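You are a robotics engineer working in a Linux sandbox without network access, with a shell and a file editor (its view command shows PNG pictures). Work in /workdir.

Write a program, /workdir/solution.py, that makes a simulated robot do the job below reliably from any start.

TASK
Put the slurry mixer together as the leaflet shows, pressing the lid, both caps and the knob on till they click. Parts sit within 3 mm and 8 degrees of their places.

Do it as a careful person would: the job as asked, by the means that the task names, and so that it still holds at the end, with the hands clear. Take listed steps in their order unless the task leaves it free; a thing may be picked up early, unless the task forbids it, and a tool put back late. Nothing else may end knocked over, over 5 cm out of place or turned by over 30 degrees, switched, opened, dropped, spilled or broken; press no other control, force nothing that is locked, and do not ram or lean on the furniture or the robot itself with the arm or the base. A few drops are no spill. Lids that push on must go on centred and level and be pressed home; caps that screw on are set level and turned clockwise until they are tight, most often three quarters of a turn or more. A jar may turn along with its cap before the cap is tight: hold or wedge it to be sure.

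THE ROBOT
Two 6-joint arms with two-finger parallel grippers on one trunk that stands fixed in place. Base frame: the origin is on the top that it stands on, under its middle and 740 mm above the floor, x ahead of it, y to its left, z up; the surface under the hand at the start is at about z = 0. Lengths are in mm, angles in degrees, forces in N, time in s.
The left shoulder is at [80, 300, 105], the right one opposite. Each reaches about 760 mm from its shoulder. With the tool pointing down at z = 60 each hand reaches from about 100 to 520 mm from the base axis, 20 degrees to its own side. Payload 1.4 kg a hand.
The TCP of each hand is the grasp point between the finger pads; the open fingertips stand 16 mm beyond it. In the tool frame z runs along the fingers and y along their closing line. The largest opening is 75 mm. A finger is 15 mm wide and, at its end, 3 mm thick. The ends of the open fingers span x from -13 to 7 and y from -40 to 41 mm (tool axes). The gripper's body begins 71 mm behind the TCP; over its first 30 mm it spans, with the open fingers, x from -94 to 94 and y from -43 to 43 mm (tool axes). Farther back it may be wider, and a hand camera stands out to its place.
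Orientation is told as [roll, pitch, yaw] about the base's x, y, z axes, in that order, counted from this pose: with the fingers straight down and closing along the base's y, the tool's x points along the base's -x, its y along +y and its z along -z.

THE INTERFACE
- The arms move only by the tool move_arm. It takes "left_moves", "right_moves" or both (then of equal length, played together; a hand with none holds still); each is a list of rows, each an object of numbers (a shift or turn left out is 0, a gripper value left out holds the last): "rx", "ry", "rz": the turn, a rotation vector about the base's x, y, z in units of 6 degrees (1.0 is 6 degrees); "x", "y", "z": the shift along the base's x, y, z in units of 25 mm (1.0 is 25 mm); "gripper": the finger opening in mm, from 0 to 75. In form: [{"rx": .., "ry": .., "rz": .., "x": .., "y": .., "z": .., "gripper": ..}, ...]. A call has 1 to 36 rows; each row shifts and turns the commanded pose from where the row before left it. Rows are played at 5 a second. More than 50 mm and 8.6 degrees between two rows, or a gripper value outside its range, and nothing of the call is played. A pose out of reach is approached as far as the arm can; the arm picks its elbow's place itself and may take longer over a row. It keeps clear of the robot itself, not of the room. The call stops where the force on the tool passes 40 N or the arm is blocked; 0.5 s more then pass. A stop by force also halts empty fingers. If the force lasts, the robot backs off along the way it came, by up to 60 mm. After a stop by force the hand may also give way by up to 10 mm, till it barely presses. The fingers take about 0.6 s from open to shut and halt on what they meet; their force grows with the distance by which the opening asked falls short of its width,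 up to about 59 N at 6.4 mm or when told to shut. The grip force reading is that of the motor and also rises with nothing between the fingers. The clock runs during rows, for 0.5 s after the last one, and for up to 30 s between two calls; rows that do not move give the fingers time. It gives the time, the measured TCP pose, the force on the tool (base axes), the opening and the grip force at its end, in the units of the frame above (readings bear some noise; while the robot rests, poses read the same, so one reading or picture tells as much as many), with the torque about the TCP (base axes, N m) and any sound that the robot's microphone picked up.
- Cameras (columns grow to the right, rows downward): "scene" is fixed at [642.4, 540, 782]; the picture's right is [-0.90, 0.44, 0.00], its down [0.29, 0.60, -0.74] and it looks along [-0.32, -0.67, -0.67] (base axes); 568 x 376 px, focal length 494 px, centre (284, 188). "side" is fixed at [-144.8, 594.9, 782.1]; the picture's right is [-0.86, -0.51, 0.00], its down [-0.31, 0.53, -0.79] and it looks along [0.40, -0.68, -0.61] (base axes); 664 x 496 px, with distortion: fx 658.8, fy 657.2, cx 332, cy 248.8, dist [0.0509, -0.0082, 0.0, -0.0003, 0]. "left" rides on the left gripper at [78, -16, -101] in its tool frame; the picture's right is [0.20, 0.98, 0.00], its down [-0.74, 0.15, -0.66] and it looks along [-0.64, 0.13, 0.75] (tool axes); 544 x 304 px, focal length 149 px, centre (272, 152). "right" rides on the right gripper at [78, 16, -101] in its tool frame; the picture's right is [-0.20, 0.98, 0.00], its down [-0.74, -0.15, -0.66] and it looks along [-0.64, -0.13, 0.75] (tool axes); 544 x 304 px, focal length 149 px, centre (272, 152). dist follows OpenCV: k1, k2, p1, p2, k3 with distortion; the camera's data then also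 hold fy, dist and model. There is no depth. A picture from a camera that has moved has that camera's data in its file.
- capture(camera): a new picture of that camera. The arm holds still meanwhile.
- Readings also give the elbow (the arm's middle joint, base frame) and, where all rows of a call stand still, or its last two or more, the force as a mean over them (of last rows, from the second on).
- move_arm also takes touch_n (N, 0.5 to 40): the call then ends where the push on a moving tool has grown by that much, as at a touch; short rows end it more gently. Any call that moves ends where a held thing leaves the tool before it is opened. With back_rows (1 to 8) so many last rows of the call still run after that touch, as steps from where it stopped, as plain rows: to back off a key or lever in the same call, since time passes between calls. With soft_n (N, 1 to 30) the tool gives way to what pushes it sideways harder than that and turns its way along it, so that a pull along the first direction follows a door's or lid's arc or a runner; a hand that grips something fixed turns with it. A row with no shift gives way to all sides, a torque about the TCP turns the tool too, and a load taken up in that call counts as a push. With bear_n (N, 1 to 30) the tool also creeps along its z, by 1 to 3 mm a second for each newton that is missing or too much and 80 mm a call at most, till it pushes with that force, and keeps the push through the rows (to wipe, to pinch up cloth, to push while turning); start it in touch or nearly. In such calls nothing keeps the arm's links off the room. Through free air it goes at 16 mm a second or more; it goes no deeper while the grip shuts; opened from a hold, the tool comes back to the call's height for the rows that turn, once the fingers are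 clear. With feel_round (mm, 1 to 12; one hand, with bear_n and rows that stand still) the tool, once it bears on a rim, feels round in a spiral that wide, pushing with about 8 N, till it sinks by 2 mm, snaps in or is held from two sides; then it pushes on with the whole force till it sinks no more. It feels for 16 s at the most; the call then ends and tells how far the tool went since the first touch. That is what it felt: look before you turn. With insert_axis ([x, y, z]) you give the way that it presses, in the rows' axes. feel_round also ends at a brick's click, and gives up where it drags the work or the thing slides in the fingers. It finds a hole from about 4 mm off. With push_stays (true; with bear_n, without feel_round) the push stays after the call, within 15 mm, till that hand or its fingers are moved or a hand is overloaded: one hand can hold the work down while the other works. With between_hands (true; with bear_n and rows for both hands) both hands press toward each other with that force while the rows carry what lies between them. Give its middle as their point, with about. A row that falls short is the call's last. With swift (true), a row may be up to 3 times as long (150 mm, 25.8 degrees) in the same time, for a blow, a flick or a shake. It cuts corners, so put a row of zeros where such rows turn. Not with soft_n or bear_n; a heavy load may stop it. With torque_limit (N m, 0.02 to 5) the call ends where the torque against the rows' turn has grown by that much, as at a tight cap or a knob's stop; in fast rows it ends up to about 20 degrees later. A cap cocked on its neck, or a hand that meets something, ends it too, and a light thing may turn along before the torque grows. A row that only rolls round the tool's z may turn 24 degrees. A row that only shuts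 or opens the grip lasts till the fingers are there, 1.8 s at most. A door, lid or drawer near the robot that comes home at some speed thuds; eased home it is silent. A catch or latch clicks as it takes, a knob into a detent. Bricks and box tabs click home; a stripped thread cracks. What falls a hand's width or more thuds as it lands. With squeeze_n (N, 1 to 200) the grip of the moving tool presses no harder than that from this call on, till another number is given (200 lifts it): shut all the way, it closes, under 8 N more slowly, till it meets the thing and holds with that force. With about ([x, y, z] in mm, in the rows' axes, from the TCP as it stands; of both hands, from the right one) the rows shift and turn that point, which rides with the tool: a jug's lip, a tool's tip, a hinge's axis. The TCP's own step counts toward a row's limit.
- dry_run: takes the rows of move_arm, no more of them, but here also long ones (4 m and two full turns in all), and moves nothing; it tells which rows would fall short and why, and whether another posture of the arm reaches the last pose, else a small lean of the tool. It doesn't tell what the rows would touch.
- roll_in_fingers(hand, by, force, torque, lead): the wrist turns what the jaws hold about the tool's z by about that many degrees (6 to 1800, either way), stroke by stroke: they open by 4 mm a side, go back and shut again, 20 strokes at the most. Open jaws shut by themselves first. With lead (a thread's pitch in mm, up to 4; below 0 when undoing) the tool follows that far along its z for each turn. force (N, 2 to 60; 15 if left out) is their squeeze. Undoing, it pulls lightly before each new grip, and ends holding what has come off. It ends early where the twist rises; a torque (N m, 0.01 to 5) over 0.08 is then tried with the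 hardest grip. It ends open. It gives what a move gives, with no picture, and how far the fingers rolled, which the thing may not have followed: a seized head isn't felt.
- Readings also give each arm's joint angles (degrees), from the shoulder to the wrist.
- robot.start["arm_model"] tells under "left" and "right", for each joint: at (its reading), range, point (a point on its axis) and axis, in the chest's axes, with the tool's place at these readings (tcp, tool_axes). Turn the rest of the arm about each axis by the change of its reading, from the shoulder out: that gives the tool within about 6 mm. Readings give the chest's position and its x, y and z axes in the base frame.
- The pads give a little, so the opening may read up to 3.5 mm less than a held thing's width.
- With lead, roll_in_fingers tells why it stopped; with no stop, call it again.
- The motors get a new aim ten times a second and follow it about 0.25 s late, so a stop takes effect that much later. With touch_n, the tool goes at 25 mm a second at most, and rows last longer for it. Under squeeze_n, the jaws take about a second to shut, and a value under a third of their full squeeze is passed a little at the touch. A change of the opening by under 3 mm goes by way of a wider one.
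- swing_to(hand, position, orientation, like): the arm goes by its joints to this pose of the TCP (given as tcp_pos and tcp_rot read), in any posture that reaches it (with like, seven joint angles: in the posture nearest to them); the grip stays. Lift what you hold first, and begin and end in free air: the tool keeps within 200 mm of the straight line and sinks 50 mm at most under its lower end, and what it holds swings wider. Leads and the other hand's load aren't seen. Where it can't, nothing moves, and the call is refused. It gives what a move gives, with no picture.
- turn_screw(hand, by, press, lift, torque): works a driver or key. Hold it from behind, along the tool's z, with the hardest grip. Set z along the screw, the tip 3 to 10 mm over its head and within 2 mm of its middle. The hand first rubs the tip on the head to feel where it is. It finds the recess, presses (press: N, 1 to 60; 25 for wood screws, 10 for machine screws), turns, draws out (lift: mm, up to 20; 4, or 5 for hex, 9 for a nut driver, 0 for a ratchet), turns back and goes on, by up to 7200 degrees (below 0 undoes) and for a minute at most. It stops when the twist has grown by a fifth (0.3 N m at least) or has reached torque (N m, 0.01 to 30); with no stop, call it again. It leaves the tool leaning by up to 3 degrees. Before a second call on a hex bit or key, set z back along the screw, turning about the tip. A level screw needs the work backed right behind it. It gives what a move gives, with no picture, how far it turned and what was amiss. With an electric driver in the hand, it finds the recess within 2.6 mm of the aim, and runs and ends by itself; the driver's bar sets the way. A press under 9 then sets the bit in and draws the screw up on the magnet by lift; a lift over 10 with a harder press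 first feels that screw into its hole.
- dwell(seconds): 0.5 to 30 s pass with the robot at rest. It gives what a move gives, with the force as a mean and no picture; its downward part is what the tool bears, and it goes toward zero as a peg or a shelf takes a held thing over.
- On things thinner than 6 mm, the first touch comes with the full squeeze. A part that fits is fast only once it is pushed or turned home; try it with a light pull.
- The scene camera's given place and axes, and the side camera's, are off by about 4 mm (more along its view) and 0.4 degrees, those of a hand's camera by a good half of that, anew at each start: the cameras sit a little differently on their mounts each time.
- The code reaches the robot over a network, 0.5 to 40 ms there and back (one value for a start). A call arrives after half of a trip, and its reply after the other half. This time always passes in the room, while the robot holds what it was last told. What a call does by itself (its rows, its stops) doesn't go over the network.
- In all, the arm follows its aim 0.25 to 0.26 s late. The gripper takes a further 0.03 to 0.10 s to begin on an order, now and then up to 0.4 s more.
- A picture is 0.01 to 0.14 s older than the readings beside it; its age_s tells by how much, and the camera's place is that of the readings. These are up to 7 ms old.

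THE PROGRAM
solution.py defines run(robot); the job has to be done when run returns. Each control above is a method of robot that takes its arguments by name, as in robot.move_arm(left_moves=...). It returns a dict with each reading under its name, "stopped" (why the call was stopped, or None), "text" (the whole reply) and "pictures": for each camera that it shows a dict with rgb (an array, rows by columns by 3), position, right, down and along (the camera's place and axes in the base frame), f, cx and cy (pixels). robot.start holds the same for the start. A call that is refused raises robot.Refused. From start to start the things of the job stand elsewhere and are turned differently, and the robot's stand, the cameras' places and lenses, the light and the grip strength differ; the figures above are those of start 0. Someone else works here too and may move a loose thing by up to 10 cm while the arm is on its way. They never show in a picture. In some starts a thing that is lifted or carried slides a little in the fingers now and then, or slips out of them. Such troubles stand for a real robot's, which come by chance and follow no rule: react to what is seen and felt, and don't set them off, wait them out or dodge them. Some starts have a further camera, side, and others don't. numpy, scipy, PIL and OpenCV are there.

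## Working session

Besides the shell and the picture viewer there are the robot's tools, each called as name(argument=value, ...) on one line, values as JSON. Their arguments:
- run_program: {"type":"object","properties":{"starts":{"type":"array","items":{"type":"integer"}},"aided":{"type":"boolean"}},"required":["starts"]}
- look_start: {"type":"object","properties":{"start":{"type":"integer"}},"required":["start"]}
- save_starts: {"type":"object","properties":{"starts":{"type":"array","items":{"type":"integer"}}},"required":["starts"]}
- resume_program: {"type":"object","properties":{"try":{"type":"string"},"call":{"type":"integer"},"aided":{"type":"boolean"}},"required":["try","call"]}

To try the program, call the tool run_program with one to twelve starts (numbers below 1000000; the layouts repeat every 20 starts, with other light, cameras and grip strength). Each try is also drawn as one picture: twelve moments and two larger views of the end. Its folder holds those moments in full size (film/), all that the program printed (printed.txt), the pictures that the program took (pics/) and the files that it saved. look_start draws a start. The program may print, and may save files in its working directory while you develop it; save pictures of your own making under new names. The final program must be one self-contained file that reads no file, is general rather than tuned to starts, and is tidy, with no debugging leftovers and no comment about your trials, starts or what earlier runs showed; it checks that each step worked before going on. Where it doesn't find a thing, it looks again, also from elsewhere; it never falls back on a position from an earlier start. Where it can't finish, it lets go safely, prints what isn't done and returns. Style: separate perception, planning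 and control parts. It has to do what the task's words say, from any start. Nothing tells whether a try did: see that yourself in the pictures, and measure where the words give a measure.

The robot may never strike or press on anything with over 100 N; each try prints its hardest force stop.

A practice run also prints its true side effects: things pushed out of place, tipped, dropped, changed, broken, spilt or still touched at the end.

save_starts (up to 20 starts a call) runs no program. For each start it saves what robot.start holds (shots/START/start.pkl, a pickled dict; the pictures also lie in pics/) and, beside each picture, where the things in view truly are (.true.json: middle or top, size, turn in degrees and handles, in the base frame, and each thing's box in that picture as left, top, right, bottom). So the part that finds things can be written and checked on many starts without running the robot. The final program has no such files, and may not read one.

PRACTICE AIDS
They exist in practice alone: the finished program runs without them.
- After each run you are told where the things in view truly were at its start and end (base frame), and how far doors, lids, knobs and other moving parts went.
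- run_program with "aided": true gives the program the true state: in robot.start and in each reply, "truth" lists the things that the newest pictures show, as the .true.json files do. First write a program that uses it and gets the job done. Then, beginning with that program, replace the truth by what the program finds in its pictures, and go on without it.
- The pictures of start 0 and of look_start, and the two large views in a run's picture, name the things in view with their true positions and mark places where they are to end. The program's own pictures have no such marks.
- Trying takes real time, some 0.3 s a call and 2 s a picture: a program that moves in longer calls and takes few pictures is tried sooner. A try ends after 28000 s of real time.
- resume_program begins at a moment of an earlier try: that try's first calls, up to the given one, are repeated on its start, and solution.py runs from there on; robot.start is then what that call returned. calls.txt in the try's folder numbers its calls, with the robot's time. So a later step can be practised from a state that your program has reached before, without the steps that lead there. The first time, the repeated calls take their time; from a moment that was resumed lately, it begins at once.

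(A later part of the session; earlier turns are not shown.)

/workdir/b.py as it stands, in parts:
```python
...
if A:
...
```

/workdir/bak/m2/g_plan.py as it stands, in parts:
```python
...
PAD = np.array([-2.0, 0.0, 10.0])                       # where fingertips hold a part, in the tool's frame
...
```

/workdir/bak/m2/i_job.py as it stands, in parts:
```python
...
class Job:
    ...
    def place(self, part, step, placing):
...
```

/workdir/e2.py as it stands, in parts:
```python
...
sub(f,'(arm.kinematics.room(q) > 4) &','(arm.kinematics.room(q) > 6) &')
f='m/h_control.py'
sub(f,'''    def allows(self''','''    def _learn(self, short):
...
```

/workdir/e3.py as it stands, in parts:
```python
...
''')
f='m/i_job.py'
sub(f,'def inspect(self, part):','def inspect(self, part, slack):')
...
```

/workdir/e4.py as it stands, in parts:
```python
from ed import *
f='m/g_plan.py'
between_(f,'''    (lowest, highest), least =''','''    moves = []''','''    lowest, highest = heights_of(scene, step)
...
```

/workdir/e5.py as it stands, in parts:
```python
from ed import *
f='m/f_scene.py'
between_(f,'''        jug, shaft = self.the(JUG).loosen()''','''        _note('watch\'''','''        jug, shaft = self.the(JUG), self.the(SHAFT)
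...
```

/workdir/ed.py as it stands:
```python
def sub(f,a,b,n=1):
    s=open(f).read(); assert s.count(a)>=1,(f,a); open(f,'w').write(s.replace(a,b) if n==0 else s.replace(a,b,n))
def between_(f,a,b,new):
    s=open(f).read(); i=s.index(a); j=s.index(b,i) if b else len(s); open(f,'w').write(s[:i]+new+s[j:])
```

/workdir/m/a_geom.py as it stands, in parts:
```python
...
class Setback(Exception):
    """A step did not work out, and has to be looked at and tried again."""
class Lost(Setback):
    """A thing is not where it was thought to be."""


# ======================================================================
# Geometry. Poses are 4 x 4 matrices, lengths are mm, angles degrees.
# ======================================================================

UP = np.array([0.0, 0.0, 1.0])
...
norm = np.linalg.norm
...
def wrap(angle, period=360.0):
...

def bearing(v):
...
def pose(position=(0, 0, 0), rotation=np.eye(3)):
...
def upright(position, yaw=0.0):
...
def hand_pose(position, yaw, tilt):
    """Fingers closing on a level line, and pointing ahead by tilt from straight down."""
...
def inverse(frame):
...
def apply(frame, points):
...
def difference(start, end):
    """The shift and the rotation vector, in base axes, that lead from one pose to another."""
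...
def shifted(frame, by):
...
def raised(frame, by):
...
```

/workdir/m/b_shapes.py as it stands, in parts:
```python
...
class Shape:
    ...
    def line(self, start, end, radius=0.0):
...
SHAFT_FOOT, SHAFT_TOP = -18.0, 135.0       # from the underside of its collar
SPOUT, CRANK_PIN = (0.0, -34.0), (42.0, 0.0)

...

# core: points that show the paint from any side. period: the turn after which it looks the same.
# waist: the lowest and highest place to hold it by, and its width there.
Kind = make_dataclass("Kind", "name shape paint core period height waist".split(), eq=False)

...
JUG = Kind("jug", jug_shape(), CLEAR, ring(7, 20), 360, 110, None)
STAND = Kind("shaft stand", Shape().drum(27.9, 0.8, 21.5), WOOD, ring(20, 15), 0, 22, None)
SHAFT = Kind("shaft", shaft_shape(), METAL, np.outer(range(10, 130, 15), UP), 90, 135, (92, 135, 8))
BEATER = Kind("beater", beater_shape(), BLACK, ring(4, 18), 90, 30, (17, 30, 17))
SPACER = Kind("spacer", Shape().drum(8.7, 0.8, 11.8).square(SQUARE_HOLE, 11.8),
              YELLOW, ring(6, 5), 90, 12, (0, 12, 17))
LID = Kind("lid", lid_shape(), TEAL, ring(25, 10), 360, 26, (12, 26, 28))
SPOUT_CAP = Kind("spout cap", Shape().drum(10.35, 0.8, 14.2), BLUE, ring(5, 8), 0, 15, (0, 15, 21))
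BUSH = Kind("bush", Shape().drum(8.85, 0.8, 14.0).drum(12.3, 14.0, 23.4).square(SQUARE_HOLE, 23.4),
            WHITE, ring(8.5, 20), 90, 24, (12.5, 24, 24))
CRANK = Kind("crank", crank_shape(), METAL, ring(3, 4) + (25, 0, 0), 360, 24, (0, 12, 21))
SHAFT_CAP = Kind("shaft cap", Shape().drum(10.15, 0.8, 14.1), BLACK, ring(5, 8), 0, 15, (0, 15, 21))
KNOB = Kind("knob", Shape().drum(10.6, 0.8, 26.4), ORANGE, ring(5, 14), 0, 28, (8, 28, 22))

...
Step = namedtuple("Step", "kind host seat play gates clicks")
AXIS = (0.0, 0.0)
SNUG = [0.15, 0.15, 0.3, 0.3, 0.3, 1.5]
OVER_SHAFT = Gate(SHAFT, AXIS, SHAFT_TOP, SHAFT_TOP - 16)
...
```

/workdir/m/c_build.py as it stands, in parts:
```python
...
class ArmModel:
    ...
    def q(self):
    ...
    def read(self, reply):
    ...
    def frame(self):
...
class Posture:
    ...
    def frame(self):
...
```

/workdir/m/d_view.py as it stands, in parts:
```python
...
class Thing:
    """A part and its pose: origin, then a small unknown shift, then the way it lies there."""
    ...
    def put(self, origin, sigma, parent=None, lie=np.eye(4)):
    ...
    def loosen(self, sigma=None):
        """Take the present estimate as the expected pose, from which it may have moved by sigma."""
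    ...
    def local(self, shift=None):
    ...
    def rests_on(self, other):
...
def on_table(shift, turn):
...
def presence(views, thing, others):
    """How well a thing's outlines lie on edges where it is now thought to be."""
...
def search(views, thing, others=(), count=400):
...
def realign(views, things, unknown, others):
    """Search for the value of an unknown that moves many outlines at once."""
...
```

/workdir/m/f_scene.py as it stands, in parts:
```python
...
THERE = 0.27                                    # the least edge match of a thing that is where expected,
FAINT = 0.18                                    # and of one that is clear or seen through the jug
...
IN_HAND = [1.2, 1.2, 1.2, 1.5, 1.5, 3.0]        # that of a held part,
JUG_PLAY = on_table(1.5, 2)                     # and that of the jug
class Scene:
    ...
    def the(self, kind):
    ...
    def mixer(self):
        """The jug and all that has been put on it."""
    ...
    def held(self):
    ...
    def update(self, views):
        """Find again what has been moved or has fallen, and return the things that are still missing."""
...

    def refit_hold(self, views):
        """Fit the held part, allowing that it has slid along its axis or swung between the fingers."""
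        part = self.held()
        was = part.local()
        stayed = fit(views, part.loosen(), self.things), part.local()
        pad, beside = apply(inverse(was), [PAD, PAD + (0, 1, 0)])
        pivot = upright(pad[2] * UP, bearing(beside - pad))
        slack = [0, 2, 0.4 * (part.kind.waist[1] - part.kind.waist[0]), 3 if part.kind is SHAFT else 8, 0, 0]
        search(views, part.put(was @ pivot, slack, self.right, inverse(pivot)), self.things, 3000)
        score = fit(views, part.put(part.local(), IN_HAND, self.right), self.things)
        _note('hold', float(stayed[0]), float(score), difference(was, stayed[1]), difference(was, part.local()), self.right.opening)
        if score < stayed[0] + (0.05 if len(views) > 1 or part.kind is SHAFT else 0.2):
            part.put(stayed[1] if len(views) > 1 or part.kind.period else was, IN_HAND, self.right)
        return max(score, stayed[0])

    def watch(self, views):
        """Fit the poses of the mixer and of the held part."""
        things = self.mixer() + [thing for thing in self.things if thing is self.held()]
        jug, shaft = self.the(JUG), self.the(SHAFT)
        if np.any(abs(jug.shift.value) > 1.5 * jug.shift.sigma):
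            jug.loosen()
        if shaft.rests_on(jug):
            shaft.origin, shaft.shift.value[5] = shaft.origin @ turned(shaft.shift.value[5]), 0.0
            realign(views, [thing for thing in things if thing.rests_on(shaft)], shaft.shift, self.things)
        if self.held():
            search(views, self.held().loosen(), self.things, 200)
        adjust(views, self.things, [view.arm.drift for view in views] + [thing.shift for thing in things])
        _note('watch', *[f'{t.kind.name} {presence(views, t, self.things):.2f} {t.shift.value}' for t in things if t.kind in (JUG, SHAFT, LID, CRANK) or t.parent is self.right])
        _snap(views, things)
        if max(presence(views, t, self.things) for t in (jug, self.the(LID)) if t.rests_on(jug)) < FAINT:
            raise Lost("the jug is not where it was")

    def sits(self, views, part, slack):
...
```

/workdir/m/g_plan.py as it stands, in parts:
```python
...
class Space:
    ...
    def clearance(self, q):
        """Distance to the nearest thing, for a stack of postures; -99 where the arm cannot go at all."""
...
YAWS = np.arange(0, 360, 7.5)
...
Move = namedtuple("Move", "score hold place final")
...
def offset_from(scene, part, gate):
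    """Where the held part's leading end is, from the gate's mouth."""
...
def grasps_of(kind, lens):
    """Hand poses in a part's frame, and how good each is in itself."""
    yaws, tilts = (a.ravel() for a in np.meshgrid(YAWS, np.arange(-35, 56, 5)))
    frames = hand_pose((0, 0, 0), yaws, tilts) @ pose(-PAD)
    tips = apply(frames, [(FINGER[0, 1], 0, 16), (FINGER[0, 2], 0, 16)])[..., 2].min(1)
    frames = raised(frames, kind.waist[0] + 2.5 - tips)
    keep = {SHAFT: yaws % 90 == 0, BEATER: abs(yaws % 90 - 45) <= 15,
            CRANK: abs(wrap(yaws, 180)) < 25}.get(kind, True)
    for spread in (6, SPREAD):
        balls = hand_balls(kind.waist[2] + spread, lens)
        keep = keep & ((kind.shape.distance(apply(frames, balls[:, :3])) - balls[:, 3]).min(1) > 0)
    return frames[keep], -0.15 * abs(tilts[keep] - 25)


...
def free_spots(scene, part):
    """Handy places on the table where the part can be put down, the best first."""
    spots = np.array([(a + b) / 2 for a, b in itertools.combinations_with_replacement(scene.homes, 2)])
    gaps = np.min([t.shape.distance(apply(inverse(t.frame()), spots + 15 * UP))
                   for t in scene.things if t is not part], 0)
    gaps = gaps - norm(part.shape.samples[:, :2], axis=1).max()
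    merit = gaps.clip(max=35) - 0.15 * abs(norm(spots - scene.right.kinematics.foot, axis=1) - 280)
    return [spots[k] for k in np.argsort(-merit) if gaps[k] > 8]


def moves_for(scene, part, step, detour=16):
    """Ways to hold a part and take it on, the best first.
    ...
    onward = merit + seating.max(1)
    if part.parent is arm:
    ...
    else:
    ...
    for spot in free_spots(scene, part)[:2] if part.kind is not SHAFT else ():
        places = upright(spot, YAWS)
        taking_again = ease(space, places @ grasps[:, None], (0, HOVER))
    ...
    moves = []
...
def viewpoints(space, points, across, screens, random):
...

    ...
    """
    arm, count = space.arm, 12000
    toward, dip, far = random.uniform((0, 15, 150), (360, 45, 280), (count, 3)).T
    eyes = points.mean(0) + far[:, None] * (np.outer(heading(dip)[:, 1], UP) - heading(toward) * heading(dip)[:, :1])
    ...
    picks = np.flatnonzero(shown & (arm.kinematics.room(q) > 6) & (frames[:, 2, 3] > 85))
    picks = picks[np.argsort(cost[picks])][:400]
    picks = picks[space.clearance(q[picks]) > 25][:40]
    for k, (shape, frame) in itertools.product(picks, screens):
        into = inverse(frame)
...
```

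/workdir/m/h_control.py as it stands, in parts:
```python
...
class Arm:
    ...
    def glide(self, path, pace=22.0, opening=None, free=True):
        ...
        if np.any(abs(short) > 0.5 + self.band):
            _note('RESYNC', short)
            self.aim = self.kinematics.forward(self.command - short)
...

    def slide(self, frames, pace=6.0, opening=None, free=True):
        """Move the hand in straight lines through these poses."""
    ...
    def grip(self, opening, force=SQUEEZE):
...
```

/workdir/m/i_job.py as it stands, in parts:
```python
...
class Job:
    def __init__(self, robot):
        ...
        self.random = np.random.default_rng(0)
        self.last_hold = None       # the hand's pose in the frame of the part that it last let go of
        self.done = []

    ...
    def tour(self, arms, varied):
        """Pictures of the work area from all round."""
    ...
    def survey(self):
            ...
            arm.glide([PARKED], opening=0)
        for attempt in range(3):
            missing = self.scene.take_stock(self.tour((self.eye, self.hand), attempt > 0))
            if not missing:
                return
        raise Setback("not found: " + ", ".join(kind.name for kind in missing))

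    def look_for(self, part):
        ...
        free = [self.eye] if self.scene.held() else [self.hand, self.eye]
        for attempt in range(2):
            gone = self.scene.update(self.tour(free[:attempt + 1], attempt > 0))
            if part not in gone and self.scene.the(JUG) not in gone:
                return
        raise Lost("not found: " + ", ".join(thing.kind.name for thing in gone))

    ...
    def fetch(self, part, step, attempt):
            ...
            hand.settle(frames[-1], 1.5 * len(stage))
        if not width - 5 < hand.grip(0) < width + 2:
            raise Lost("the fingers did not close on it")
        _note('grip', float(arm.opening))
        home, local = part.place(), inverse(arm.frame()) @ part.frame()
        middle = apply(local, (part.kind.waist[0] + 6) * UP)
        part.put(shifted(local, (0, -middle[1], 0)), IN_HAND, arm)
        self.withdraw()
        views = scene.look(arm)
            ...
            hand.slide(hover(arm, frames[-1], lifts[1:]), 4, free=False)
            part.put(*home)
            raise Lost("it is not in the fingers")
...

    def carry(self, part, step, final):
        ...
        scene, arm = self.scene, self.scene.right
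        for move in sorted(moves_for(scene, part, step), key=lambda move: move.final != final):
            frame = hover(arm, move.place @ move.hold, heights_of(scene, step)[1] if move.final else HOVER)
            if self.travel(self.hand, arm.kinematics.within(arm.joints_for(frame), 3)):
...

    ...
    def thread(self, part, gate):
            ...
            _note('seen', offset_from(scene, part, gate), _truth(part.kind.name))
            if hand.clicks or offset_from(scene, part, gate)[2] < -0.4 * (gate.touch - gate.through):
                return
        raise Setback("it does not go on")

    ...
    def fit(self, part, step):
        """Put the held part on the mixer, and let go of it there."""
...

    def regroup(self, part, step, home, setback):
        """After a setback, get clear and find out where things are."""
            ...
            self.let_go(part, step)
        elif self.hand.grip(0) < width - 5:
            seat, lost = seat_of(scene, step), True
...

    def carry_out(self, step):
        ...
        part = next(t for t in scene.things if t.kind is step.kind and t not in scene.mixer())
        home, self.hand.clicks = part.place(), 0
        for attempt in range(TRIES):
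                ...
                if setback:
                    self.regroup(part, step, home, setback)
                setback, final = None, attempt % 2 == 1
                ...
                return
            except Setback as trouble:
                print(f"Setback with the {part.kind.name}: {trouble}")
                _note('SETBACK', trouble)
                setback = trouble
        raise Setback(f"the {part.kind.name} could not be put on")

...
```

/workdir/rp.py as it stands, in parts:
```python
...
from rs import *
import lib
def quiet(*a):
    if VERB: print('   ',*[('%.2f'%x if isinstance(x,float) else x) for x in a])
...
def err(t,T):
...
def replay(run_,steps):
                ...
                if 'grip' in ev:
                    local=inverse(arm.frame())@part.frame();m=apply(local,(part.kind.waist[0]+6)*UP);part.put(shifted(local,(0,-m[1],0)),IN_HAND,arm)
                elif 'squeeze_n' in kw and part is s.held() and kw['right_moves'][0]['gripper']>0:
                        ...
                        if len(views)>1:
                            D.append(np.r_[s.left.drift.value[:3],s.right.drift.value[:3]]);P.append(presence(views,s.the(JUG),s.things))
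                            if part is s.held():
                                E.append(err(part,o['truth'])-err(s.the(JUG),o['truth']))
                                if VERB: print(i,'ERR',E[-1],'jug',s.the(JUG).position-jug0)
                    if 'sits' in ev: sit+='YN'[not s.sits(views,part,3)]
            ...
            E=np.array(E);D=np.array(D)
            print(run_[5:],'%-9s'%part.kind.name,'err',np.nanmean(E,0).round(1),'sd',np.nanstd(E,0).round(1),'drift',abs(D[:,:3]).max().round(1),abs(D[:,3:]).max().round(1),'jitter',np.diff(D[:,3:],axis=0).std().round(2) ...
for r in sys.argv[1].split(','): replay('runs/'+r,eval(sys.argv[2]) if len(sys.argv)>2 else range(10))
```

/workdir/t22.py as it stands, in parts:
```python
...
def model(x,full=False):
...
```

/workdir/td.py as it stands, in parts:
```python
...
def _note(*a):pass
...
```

```bash
cd /workdir && cat > e6.py <<'EOF'
from ed import *
import re
f='m/b_shapes.py'
sub(f,'''# waist: the lowest and highest place to hold it by, and its width there.
''','')
sub(f,'''# core: points''','''# Where a part is held: between which heights, how wide it is there, and about which upright line.
Waist = namedtuple("Waist", "low high width at", defaults=[AXIS])
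# core: points''')
sub(f,'AXIS = (0.0, 0.0)\n','')
sub(f,'SPOUT, CRANK_PIN = (0.0, -34.0), (42.0, 0.0)','AXIS, SPOUT, CRANK_PIN = (0.0, 0.0), (0.0, -34.0), (42.0, 0.0)')
for w in ['(92, 135, 8)','(17, 30, 17)','(0, 12, 17)','(12, 26, 28)','(0, 15, 21)','(12.5, 24, 24)','(8, 28, 22)']: sub(f,', '+w+')',', Waist'+w+')',0)
sub(f,'(0, 12, 21))','Waist(7.5, 24, 6, CRANK_PIN))')
for f in ['m/f_scene.py','m/g_plan.py','m/i_job.py']:
    s=open(f).read().replace('waist[0]','waist.low').replace('waist[1]','waist.high').replace('waist[2]','waist.width');open(f,'w').write(s)
f='m/g_plan.py'
sub(f,'hand_pose((0, 0, 0), yaws, tilts) @ pose(-PAD)','hand_pose((*kind.waist.at, 0), yaws, tilts) @ pose(-PAD)')
sub(f,''' <= 15,
            CRANK: abs(wrap(yaws, 180)) < 25}''',' <= 15}')
sub(f,'(360, 45, 280)','(360, 45, 340)')
sub(f,'''    picks = picks[np.argsort(cost[picks])][:400]
    picks = picks[space.clearance(q[picks]) > 25][:40]
''','''    batches = np.array_split(picks[np.argsort(cost[picks])], 12)
    free = (k for batch in batches for k in batch[space.clearance(q[batch]) > 25])
    picks = np.fromiter(itertools.islice(free, 40), int)
''')
sub(f,'count = space.arm, 12000','count = space.arm, 18000')
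f='m/f_scene.py'
between_(f,'    def refit_hold(self','    def watch(self','''    def hold(self, part, local, sigma=IN_HAND):
        """Take a part to be in the right hand. Sigma counts from its waist, with y from finger to finger."""
        pad, beside = apply(inverse(local), [PAD, PAD + (0, 1, 0)])
        pivot = upright((*part.kind.waist.at, pad[2]), bearing(beside - pad) - 90)
        return part.put(local @ pivot, sigma, self.right, inverse(pivot))

    def refit_hold(self, views):
        """Fit the held part, allowing that it has slid along its axis or swung between the fingers."""
        part = self.held()
        was, waist = part.local(), part.kind.waist
        stayed = fit(views, self.hold(part, was), self.things), part.local()
        slack = [2, 0, 0.4 * (waist.high - waist.low), 0, 3 if part.kind is SHAFT else 8, 5 * (part.kind is CRANK)]
        search(views, self.hold(part, was, slack), self.things, 3000)
        score = fit(views, self.hold(part, part.local()), self.things)
        _note('hold', float(stayed[0]), float(score), difference(was, stayed[1]), difference(was, part.local()), self.right.opening)
        if score < stayed[0] + (0.05 if len(views) > 1 or part.kind is SHAFT else 0.2):
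            self.hold(part, stayed[1] if len(views) > 1 or part.kind.period else was)
        return max(score, stayed[0])

''')
sub(f,'''        if np.any(abs(jug.shift.value) > 1.5 * jug.shift.sigma):
            jug.loosen()
''','''        if self.jug_match(views) < THERE + 0.08:
            realign(views, self.mixer(), jug.loosen(on_table(6, 8)).shift, self.things)
            jug.loosen(JUG_PLAY)
        elif np.any(abs(jug.shift.value) > 1.5 * jug.shift.sigma):
            jug.loosen()
''')
sub(f,'''        if max(presence(views, t, self.things) for t in (jug, self.the(LID)) if t.rests_on(jug)) < FAINT:
            raise Lost("the jug is not where it was")
''','''        if self.jug_match(views) < (THERE if len(views) > 1 else FAINT):
            raise Lost("the jug is not where it was")

    def jug_match(self, views):
        return max(presence(views, thing, self.things) for thing in self.mixer() if thing.kind in (JUG, LID))
''')
f='m/i_job.py'
sub(f,'''        if not width - 5 < hand.grip(0) < width + 2:''','''        if not width - 4 < hand.grip(0) < width + 2:''')
sub(f,'self.hand.grip(0) < width - 5','self.hand.grip(0) < width - 4')
sub(f,'''        home, local = part.place(), inverse(arm.frame()) @ part.frame()
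        middle = apply(local, (part.kind.waist.low + 6) * UP)
        part.put(shifted(local, (0, -middle[1], 0)), IN_HAND, arm)
''','''        self.home, local = part.place(), inverse(arm.frame()) @ part.frame()
        middle = apply(local, (*part.kind.waist.at, part.kind.waist.low + 6))
        scene.hold(part, shifted(local, (0, -middle[1], 0)))
''')
sub(f,'part.put(*home)','part.put(*self.home)',0)
sub(f,'''        self.last_hold = None ''','''        self.home = None            # where the part of the present step was last taken from
        self.last_hold = None ''')
sub(f,'home, self.hand.clicks = part.place(), 0','self.hand.clicks = 0')
sub(f,'def regroup(self, part, step, home, setback)','def regroup(self, part, step, setback)')
sub(f,'self.regroup(part, step, home, setback)','self.regroup(part, step, setback)')
sub(f,'''        for move in sorted(moves_for(scene, part, step), key=lambda move: move.final != final):
''','''        moves = sorted(moves_for(scene, part, step), key=lambda move: move.final != final)
        if part.kind is not SHAFT:
            moves.append(Move(0, inverse(part.local()), Thing(part.kind).put(*self.home).frame(), False))
        for move in moves:
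''')
sub(f,'''            if hand.clicks or offset_from(scene, part, gate)[2] < -0.4 * (gate.touch - gate.through):
                return
''','''            *aside, above = offset_from(scene, part, gate)
            if hand.clicks or (above < -0.4 * (gate.touch - gate.through) and norm(aside) < 5):
                return
            hand.slide(raised(scene.right.frame(), 8 - above), 3, free=False)
''')
sub(f,'''        for attempt in range(2):
            gone = self.scene.update(self.tour(free[:attempt + 1], attempt > 0))''','''        for attempt in range(3):
            gone = self.scene.update(self.tour(free[:attempt + 1], attempt > 0))''')
sub(f,'raise Lost("not found: " + ", ".join(thing.kind.name for thing in gone))','raise Stuck("not found: " + ", ".join(thing.kind.name for thing in gone))')
sub(f,'raise Setback("not found: "','raise Stuck("not found: "')
sub(f,'raise Setback(f"the {part.kind.name} could not be put on")','raise Stuck(f"the {part.kind.name} could not be put on")')
sub(f,'''    except Setback as trouble:
        print(f"Stopped''','''    except (Setback, Stuck) as trouble:
        print(f"Stopped''')
sub(f,'''        for attempt in range(3):
            if attempt or self.parked''','''        for attempt in range(4):
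            if attempt or self.parked''')
sub('m/a_geom.py','''thought to be."""
''','''thought to be."""


class Stuck(Exception):
    """The job cannot be finished."""
''')
sub('m/h_control.py',"_note('RESYNC', short)","_note('RESYNC', self.side, short, self.model.q.round())")
sub('t20.py','waist[2]','waist.width')
sub('rp.py','m=apply(local,(part.kind.waist[0]+6)*UP);part.put(shifted(local,(0,-m[1],0)),IN_HAND,arm)','m=apply(local,(*part.kind.waist.at,part.kind.waist.low+6));s.hold(part,shifted(local,(0,-m[1]*(abs(m[1])<4),0)))')
sub('rp.py',"P.append(presence(views,s.the(JUG),s.things))","P.append(s.jug_match(views))")
sub('rp.py',"np.mean(P)","np.min(P)")
sub('rp.py',"import lib\n","import lib,warnings;warnings.simplefilter('ignore')\n")
EOF
python3 e6.py; python3 b.py; (python3 t20.py "range(20)" > o1.txt & python3 rp.py 019_start14,019_start7 > o2.txt 2>&1; wait; cat o1.txt o2.txt| sed 's/  */ /g')
```

```text
Still running in the background as job /tmp/bash_jobs.1000/8ee67d96054e (pid 5055).
```

```bash
cd /workdir; cat /tmp/bash_jobs.1000/8ee67d96054e/{rc,stderr} 2>&1; cat o1.txt o2.txt | sed 's/  */ /g'; ps aux | grep "python3" | grep -v grep | cut -c1-150
```

```text
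cat: /tmp/bash_jobs.1000/8ee67d96054e/rc: No such file or directory
0 103s crank r359 23 26 t15 ASIDE 47 | crank r285 25 49 t30
1 61s spout cap r429 17 24 t-5
2 100s spacer r87 7 3 t-30 | crank r252 22 27 t25 ASIDE -54 | crank r262 22 47 t25
3 57s 
4 55s shaft cap r96 23 25 t-30
5 56s 
6 54s spacer r454 17 22 t40
7 57s bush r96 16 17 t-35
8 53s 
9 58s lid r327 21 20 t25 ASIDE 40 | lid r327 22 40 t25
10 58s 
11 62s 
12 64s spacer r104 22 21 t-20
019_start14 shaft err [-0.3 -0.3 -0.3] sd [0.3 0.3 0.4] drift 2.0 1.3 jitter 0.28 jug [0.5 0.2] 0.49 Y 
019_start14 beater err [-0. 0.1 -0. ] sd [0.4 0.6 0.4] drift 1.9 1.4 jitter 0.56 jug [ 0.2 -0. ] 0.51 NNN broke
019_start7 shaft err [ 1.5 -0.4 0.1] sd [0.2 0.3 0.4] drift 1.5 1.2 jitter 0.55 jug [ 0.9 -0.2] 0.57 Y 
019_start7 beater err [ 1.2 -0.2 -0.6] sd [0.4 0.2 0.2] drift 5.6 3.2 jitter 1.16 jug [6.9 7.2] 0.51 Y 
019_start7 spout cap err [ 1.5 0. -0.8] sd [0.3 0.4 0.4] drift 2.9 1.7 jitter 0.64 jug [5.4 6.5] 0.55 
019_start7 crank err [ 0.3 -0.7 -0.7] sd [0.2 0.4 0.4] drift 5.3 6.1 jitter 1.2 jug [5.1 8.3] 0.64 Y 
019_start7 shaft cap err [ 0.4 -0.9 -0.4] sd [0.2 0.4 0.7] drift 2.1 1.1 jitter 0.46 jug [5. 8.3] 0.61 
019_start7 knob err [-0.1 0.1 -0.5] sd [0.3 0.3 0.5] drift 1.3 2.3 jitter 0.51 jug [4.3 7.3] 0.60 
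```

```bash
cd /workdir && kill -- -$(cat /tmp/bash_jobs.1000/8ee67d96054e/pid); cat > e7.py <<'EOF'
from ed import *
f='m/g_plan.py'
sub(f,'places = upright(spot, YAWS)','places = upright(spot, YAWS) @ inverse(pose((*part.kind.waist.at, 0)))')
sub(f,'norm(part.shape.samples[:, :2], axis=1)','norm(part.shape.samples[:, :2] - part.kind.waist.at, axis=1)')
sub('rp.py',"'jug',s.the(JUG).position-jug0)","'jug',s.the(JUG).position-jug0,err(s.the(JUG),o['truth']))")
EOF
python3 e7.py; python3 b.py; timeout 200 python3 t20.py "[2]"; timeout 200 python3 rp.py 019_start7 "[0,1]" v | grep "ERR\|drift\|confirm" | sed 's/  */ /g' | cut -c1-140
```

```text
2 14s spacer r87 7 3 t-30 | crank r252 22 27 t25 ASIDE -24 | crank r315 25 50 t25
 drift [ 0.2 -0.3 -1. -0.7 -0.1 -0.8]
 confirm shaft 0.81 [-0.12 -0.24 0. -0.06 -0.18 -4.67]
 drift [-0.9 -0.9 0.9 -0.1 0.2 0.1]
 confirm shaft 0.78 [ 0.21 0.05 0. -0.04 -0.83 -1.68]
 drift [-0.5 -0.8 0.5 -0. -0.1 0.2]
 drift [ 0.2 0.3 0.1 0.1 -0.1 0.3]
 drift [ 1. 1. -1.4 -0.3 0.3 0.1] [-0.1 0.3 0.5 0.1 -0.1 0.2]
61 ERR [ 1.33 -0.71 0.44] jug [ 0.98 -0.52 0. ] [-2.21 -5.36 -0. ]
 drift [ 0.9 1.5 -0.5 -0.2 0.7 -0. ] [-0.7 -0.8 -0.1 -0.3 0.2 -0.3]
64 ERR [ 1.56 -0.5 0.6 ] jug [0.59 0.2 0. ] [-2.61 -4.64 -0. ]
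 drift [ 1.2 1. -0.6 -0.1 0.9 0.1] [-0.7 1.2 0.6 0.2 0.1 -0. ]
70 ERR [ 1.83 -0.09 -0.28] jug [ 0.81 -0.18 0. ] [-2.39 -5.02 -0. ]
 drift [ 1.3 1.2 -0.5 -0. 0.8 0.1] [-0.9 -0.1 -0.4 -0.1 0.1 -0.2]
73 ERR [ 1.4 -0.1 -0.42] jug [0.45 0.33 0. ] [-2.74 -4.54 -0. ]
 drift [ 1.9 0.9 -1.7 -0.1 0.2 0.3] [-0.7 1.3 0.7 0.1 0.1 0.2]
019_start7 shaft err [ 1.5 -0.4 0.1] sd [0.2 0.3 0.4] drift 1.5 1.2 jitter 0.55 jug [ 0.9 -0.2] 0.57 Y 
 drift [ 0.3 0.9 1.1 0.3 0.1 -0.4]
 confirm beater -0.00 [-0.15 0.38 -0. -0. -0. 0.61]
 confirm beater 0.00 [-0.22 1.1 -0. 0. -0. 1.83]
```

run_program(starts=[2,3,14,9,12], aided=true)

```text
start 2: the program ran to its end; ended at 1073 s after 454 calls; force stops 0; side effects: none; picture: runs/020_start2/film.png
truly, at the start (base frame, mm): mixer jug middle [439.0, -149.0, 55.0], turned 114.0 degrees; square shaft middle [471.0, -11.0, 81.0], turned -67.0 degrees; wire beater middle [191.0, -73.0, 15.0], turned -79.0 degrees; beater spacer middle [125.0, -242.0, 6.0], turned 92.0 degrees; wire beater middle [364.0, 13.0, 15.0], turned -58.0 degrees; shaft bush middle [311.0, -111.0, 12.0], turned -148.0 degrees; mixer crank middle [311.0, -290.0, 12.0], turned -89.0 degrees; mixer lid middle [435.0, -316.0, 13.0], turned 112.0 degrees; shaft cap middle [248.0, -147.0, 8.0], turned -37.0 degrees; crank knob middle [168.0, -225.0, 14.0], turned 119.0 degrees; spout cap middle [266.0, 42.0, 8.0], turned -59.0 degrees; broccoli crown middle [386.0, 279.0, 29.0], turned -146.0 degrees; broccoli crown middle [386.0, 207.0, 29.0], turned -99.0 degrees; pineapple chunk middle [312.0, 279.0, 18.0], turned -177.0 degrees; pineapple chunk middle [313.0, 206.0, 18.0], turned -130.0 degrees; vegetable board middle [314.0, 207.0, 5.0],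 turned -90.0 degrees
truly, at the end (base frame, mm): mixer jug middle [440.0, -149.0, 55.0], turned 114.0 degrees; square shaft middle [448.0, -167.0, 83.0], turned -65.0 degrees; wire beater middle [448.0, -167.0, 44.0], turned -155.0 degrees; beater spacer middle [449.0, -167.0, 65.0], turned 25.0 degrees; wire beater middle [449.0, -167.0, 86.0], turned -153.0 degrees; shaft bush middle [448.0, -167.0, 126.0], turned -156.0 degrees; mixer crank middle [441.0, -148.0, 150.0], turned 115.0 degrees; mixer lid middle [448.0, -167.0, 115.0], turned 116.0 degrees; shaft cap middle [448.0, -166.0, 158.0], turned -57.0 degrees; crank knob middle [431.0, -128.0, 159.0], turned 147.0 degrees; spout cap middle [478.0, -152.0, 123.0], turned -102.0 degrees; pineapple chunk middle [312.0, 279.0, 18.0], turned -177.0 degrees; broccoli crown middle [386.0, 279.0, 29.0], turned -146.0 degrees; mushroom cap middle [242.0, 279.0, 21.0], turned 121.0 degrees; pineapple chunk middle [313.0, 206.0, 18.0], turned -130.0 degrees; broccoli crown middle [386.0, 207.0, 29.0], turned -99.0 degrees
The mixer is put together.

start 3: the program ran to its end; ended at 1022 s after 424 calls; force stops 0; side effects: none; picture: runs/020_start3/film.png
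truly, at the start (base frame, mm): mixer jug middle [360.0, -135.0, 55.0], turned -90.0 degrees; square shaft middle [479.0, -51.0, 81.0], turned -89.0 degrees; wire beater middle [205.0, -5.0, 15.0], turned -66.0 degrees; beater spacer middle [196.0, -137.0, 6.0], turned 168.0 degrees; wire beater middle [378.0, 33.0, 15.0], turned -77.0 degrees; shaft bush middle [167.0, -236.0, 12.0], turned -55.0 degrees; mixer crank middle [261.0, -121.0, 12.0], turned -163.0 degrees; mixer lid middle [348.0, -284.0, 13.0], turned -7.0 degrees; shaft cap middle [484.0, -202.0, 8.0], turned 123.0 degrees; crank knob middle [85.0, -134.0, 14.0], turned -43.0 degrees; spout cap middle [219.0, -222.0, 8.0], turned -74.0 degrees; broccoli crown middle [386.0, 279.0, 29.0], turned -146.0 degrees; broccoli crown middle [386.0, 207.0, 29.0], turned -99.0 degrees; pineapple chunk middle [312.0, 279.0, 18.0], turned -177.0 degrees; pineapple chunk middle [313.0, 206.0, 18.0], turned -130.0 degrees; vegetable board middle [314.0, 207.0, 5.0], turned -90.0 degrees
truly, at the end (base frame, mm): mixer jug middle [360.0, -135.0, 55.0], turned -90.0 degrees; square shaft middle [360.0, -115.0, 83.0], turned -89.0 degrees; wire beater middle [360.0, -114.0, 43.0], turned -90.0 degrees; beater spacer middle [361.0, -114.0, 65.0], turned -180.0 degrees; wire beater middle [360.0, -115.0, 85.0], turned -90.0 degrees; shaft bush middle [360.0, -115.0, 126.0], turned -2.0 degrees; mixer crank middle [361.0, -135.0, 150.0], turned -90.0 degrees; mixer lid middle [360.0, -115.0, 115.0], turned -89.0 degrees; shaft cap middle [360.0, -115.0, 158.0], turned 132.0 degrees; crank knob middle [361.0, -157.0, 160.0], turned -67.0 degrees; spout cap middle [326.0, -115.0, 123.0], turned -38.0 degrees; pineapple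 chunk middle [312.0, 279.0, 18.0], turned -177.0 degrees; mushroom cap middle [242.0, 279.0, 21.0], turned 121.0 degrees; pineapple chunk middle [313.0, 206.0, 18.0], turned -130.0 degrees; broccoli crown middle [386.0, 207.0, 29.0], turned -99.0 degrees; vegetable board middle [314.0, 207.0, 5.0], turned -90.0 degrees
The mixer is put together.

start 14: the program ran to its end; ended at 1343 s after 489 calls; force stops 0; side effects: none; picture: runs/020_start14/film.png
truly, at the start (base frame, mm): mixer jug middle [349.0, -117.0, 55.0], turned -83.0 degrees; square shaft middle [472.0, -33.0, 81.0], turned -89.0 degrees; wire beater middle [214.0, 29.0, 15.0], turned -112.0 degrees; beater spacer middle [432.0, -104.0, 6.0], turned 60.0 degrees; wire beater middle [369.0, 32.0, 15.0], turned 117.0 degrees; shaft bush middle [221.0, -308.0, 12.0], turned 128.0 degrees; mixer crank middle [248.0, -98.0, 12.0], turned -115.0 degrees; mixer lid middle [434.0, -269.0, 13.0], turned 82.0 degrees; shaft cap middle [181.0, -63.0, 8.0], turned 81.0 degrees; crank knob middle [443.0, -155.0, 14.0], turned 21.0 degrees; spout cap middle [146.0, -119.0, 8.0], turned -89.0 degrees; broccoli crown middle [386.0, 279.0, 29.0], turned -146.0 degrees; broccoli crown middle [386.0, 207.0, 29.0], turned -99.0 degrees; pineapple chunk middle [312.0, 279.0, 18.0], turned -177.0 degrees; pineapple chunk middle [313.0, 206.0, 18.0], turned -130.0 degrees; vegetable board middle [314.0, 207.0, 5.0], turned -90.0 degrees
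truly, at the end (base frame, mm): mixer jug middle [330.0, -124.0, 55.0], turned -86.0 degrees; square shaft middle [329.0, -104.0, 83.0], turned -84.0 degrees; wire beater middle [328.0, -103.0, 43.0], turned -174.0 degrees; beater spacer middle [439.0, -134.0, 9.0], turned -56.0 degrees; wire beater middle [369.0, 32.0, 15.0], turned 117.0 degrees; shaft bush middle [221.0, -308.0, 12.0], turned 128.0 degrees; mixer crank middle [248.0, -98.0, 12.0], turned -115.0 degrees; mixer lid middle [434.0, -269.0, 13.0], turned 82.0 degrees; shaft cap middle [181.0, -63.0, 8.0], turned 81.0 degrees; crank knob middle [443.0, -155.0, 14.0], turned 21.0 degrees; spout cap middle [146.0, -119.0, 8.0], turned -89.0 degrees; pineapple chunk middle [312.0, 279.0, 18.0], turned -177.0 degrees; broccoli crown middle [386.0, 279.0, 29.0], turned -146.0 degrees; mushroom cap middle [242.0, 279.0, 21.0], turned 121.0 degrees; pineapple chunk middle [313.0, 206.0, 18.0], turned -130.0 degrees; broccoli crown middle [386.0, 207.0, 29.0], turned -99.0 degrees
Setback with the spacer: it is not where it was
Setback with the spacer: the fingers did not close on it
Setback with the spacer: the fingers did not close on it
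Setback with the spacer: it is not where it was
Setback with the spacer: the fingers did not close on it
Setback with the spacer: the fingers did not close on it
Stopped: not found: spacer. Not put on: spacer, beater, lid, spout cap, bush, crank, shaft cap, knob

start 9: the program ran to its end; ended at 1222 s after 500 calls; force stops 0; side effects: none; picture: runs/020_start9/film.png
truly, at the start (base frame, mm): mixer jug middle [334.0, -122.0, 55.0], turned -92.0 degrees; square shaft middle [466.0, 0.0, 81.0], turned -90.0 degrees; wire beater middle [242.0, 41.0, 15.0], turned -101.0 degrees; beater spacer middle [258.0, -162.0, 6.0], turned -22.0 degrees; wire beater middle [368.0, 31.0, 15.0], turned -66.0 degrees; shaft bush middle [194.0, -311.0, 12.0], turned -42.0 degrees; mixer crank middle [436.0, -140.0, 12.0], turned 55.0 degrees; mixer lid middle [387.0, -300.0, 13.0], turned 43.0 degrees; shaft cap middle [141.0, -47.0, 8.0], turned 113.0 degrees; crank knob middle [176.0, -97.0, 14.0], turned 123.0 degrees; spout cap middle [125.0, -213.0, 8.0], turned 95.0 degrees; broccoli crown middle [386.0, 279.0, 29.0], turned -146.0 degrees; broccoli crown middle [386.0, 207.0, 29.0], turned -99.0 degrees; pineapple chunk middle [312.0, 279.0, 18.0], turned -177.0 degrees; pineapple chunk middle [313.0, 206.0, 18.0], turned -130.0 degrees; vegetable board middle [314.0, 207.0, 5.0], turned -90.0 degrees
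truly, at the end (base frame, mm): mixer jug middle [334.0, -122.0, 55.0], turned -92.0 degrees; square shaft middle [336.0, -102.0, 83.0], turned -91.0 degrees; wire beater middle [335.0, -102.0, 44.0], turned -94.0 degrees; beater spacer middle [335.0, -102.0, 65.0], turned -4.0 degrees; wire beater middle [335.0, -102.0, 86.0], turned -4.0 degrees; shaft bush middle [335.0, -102.0, 126.0], turned 0.0 degrees; mixer crank middle [336.0, -121.0, 150.0], turned -92.0 degrees; mixer lid middle [335.0, -102.0, 115.0], turned -92.0 degrees; shaft cap middle [336.0, -102.0, 158.0], turned 75.0 degrees; crank knob middle [335.0, -144.0, 160.0], turned 96.0 degrees; spout cap middle [301.0, -101.0, 123.0], turned -108.0 degrees; broccoli crown middle [386.0, 279.0, 29.0], turned -146.0 degrees; pineapple chunk middle [312.0, 279.0, 18.0], turned -177.0 degrees; mushroom cap middle [242.0, 279.0, 21.0], turned 121.0 degrees; broccoli crown middle [386.0, 207.0, 29.0], turned -99.0 degrees; pineapple chunk middle [313.0, 206.0, 18.0], turned -130.0 degrees
The mixer is put together.

start 12: the program ran to its end; ended at 963 s after 419 calls; force stops 0; side effects: none; picture: runs/020_start12/film.png
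truly, at the start (base frame, mm): mixer jug middle [302.0, -146.0, 55.0], turned -76.0 degrees; square shaft middle [483.0, 31.0, 81.0], turned -88.0 degrees; wire beater middle [235.0, 17.0, 15.0], turned -176.0 degrees; beater spacer middle [151.0, -250.0, 6.0], turned -3.0 degrees; wire beater middle [384.0, -3.0, 15.0], turned 171.0 degrees; shaft bush middle [445.0, -143.0, 12.0], turned 159.0 degrees; mixer crank middle [139.0, -186.0, 12.0], turned 30.0 degrees; mixer lid middle [280.0, -308.0, 13.0], turned -178.0 degrees; shaft cap middle [449.0, -284.0, 8.0], turned 108.0 degrees; crank knob middle [141.0, 57.0, 14.0], turned 41.0 degrees; spout cap middle [202.0, -222.0, 8.0], turned 36.0 degrees; broccoli crown middle [386.0, 279.0, 29.0], turned -146.0 degrees; broccoli crown middle [386.0, 207.0, 29.0], turned -99.0 degrees; pineapple chunk middle [312.0, 279.0, 18.0], turned -177.0 degrees; pineapple chunk middle [313.0, 206.0, 18.0], turned -130.0 degrees; vegetable board middle [314.0, 207.0, 5.0], turned -90.0 degrees
truly, at the end (base frame, mm): mixer jug middle [302.0, -146.0, 55.0], turned -76.0 degrees; square shaft middle [297.0, -126.0, 83.0], turned -74.0 degrees; wire beater middle [297.0, -126.0, 43.0], turned -164.0 degrees; beater spacer middle [297.0, -127.0, 65.0], turned -163.0 degrees; wire beater middle [296.0, -126.0, 85.0], turned -164.0 degrees; shaft bush middle [297.0, -126.0, 126.0], turned 106.0 degrees; mixer crank middle [303.0, -144.0, 150.0], turned -74.0 degrees; mixer lid middle [297.0, -127.0, 115.0], turned -77.0 degrees; shaft cap middle [297.0, -126.0, 158.0], turned 146.0 degrees; crank knob middle [309.0, -166.0, 160.0], turned -5.0 degrees; spout cap middle [264.0, -134.0, 123.0], turned 74.0 degrees; pineapple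 chunk middle [312.0, 279.0, 18.0], turned -177.0 degrees; broccoli crown middle [386.0, 279.0, 29.0], turned -146.0 degrees; mushroom cap middle [242.0, 279.0, 21.0], turned 121.0 degrees; pineapple chunk middle [313.0, 206.0, 18.0], turned -130.0 degrees; broccoli crown middle [386.0, 207.0, 29.0], turned -99.0 degrees
The mixer is put together.
```

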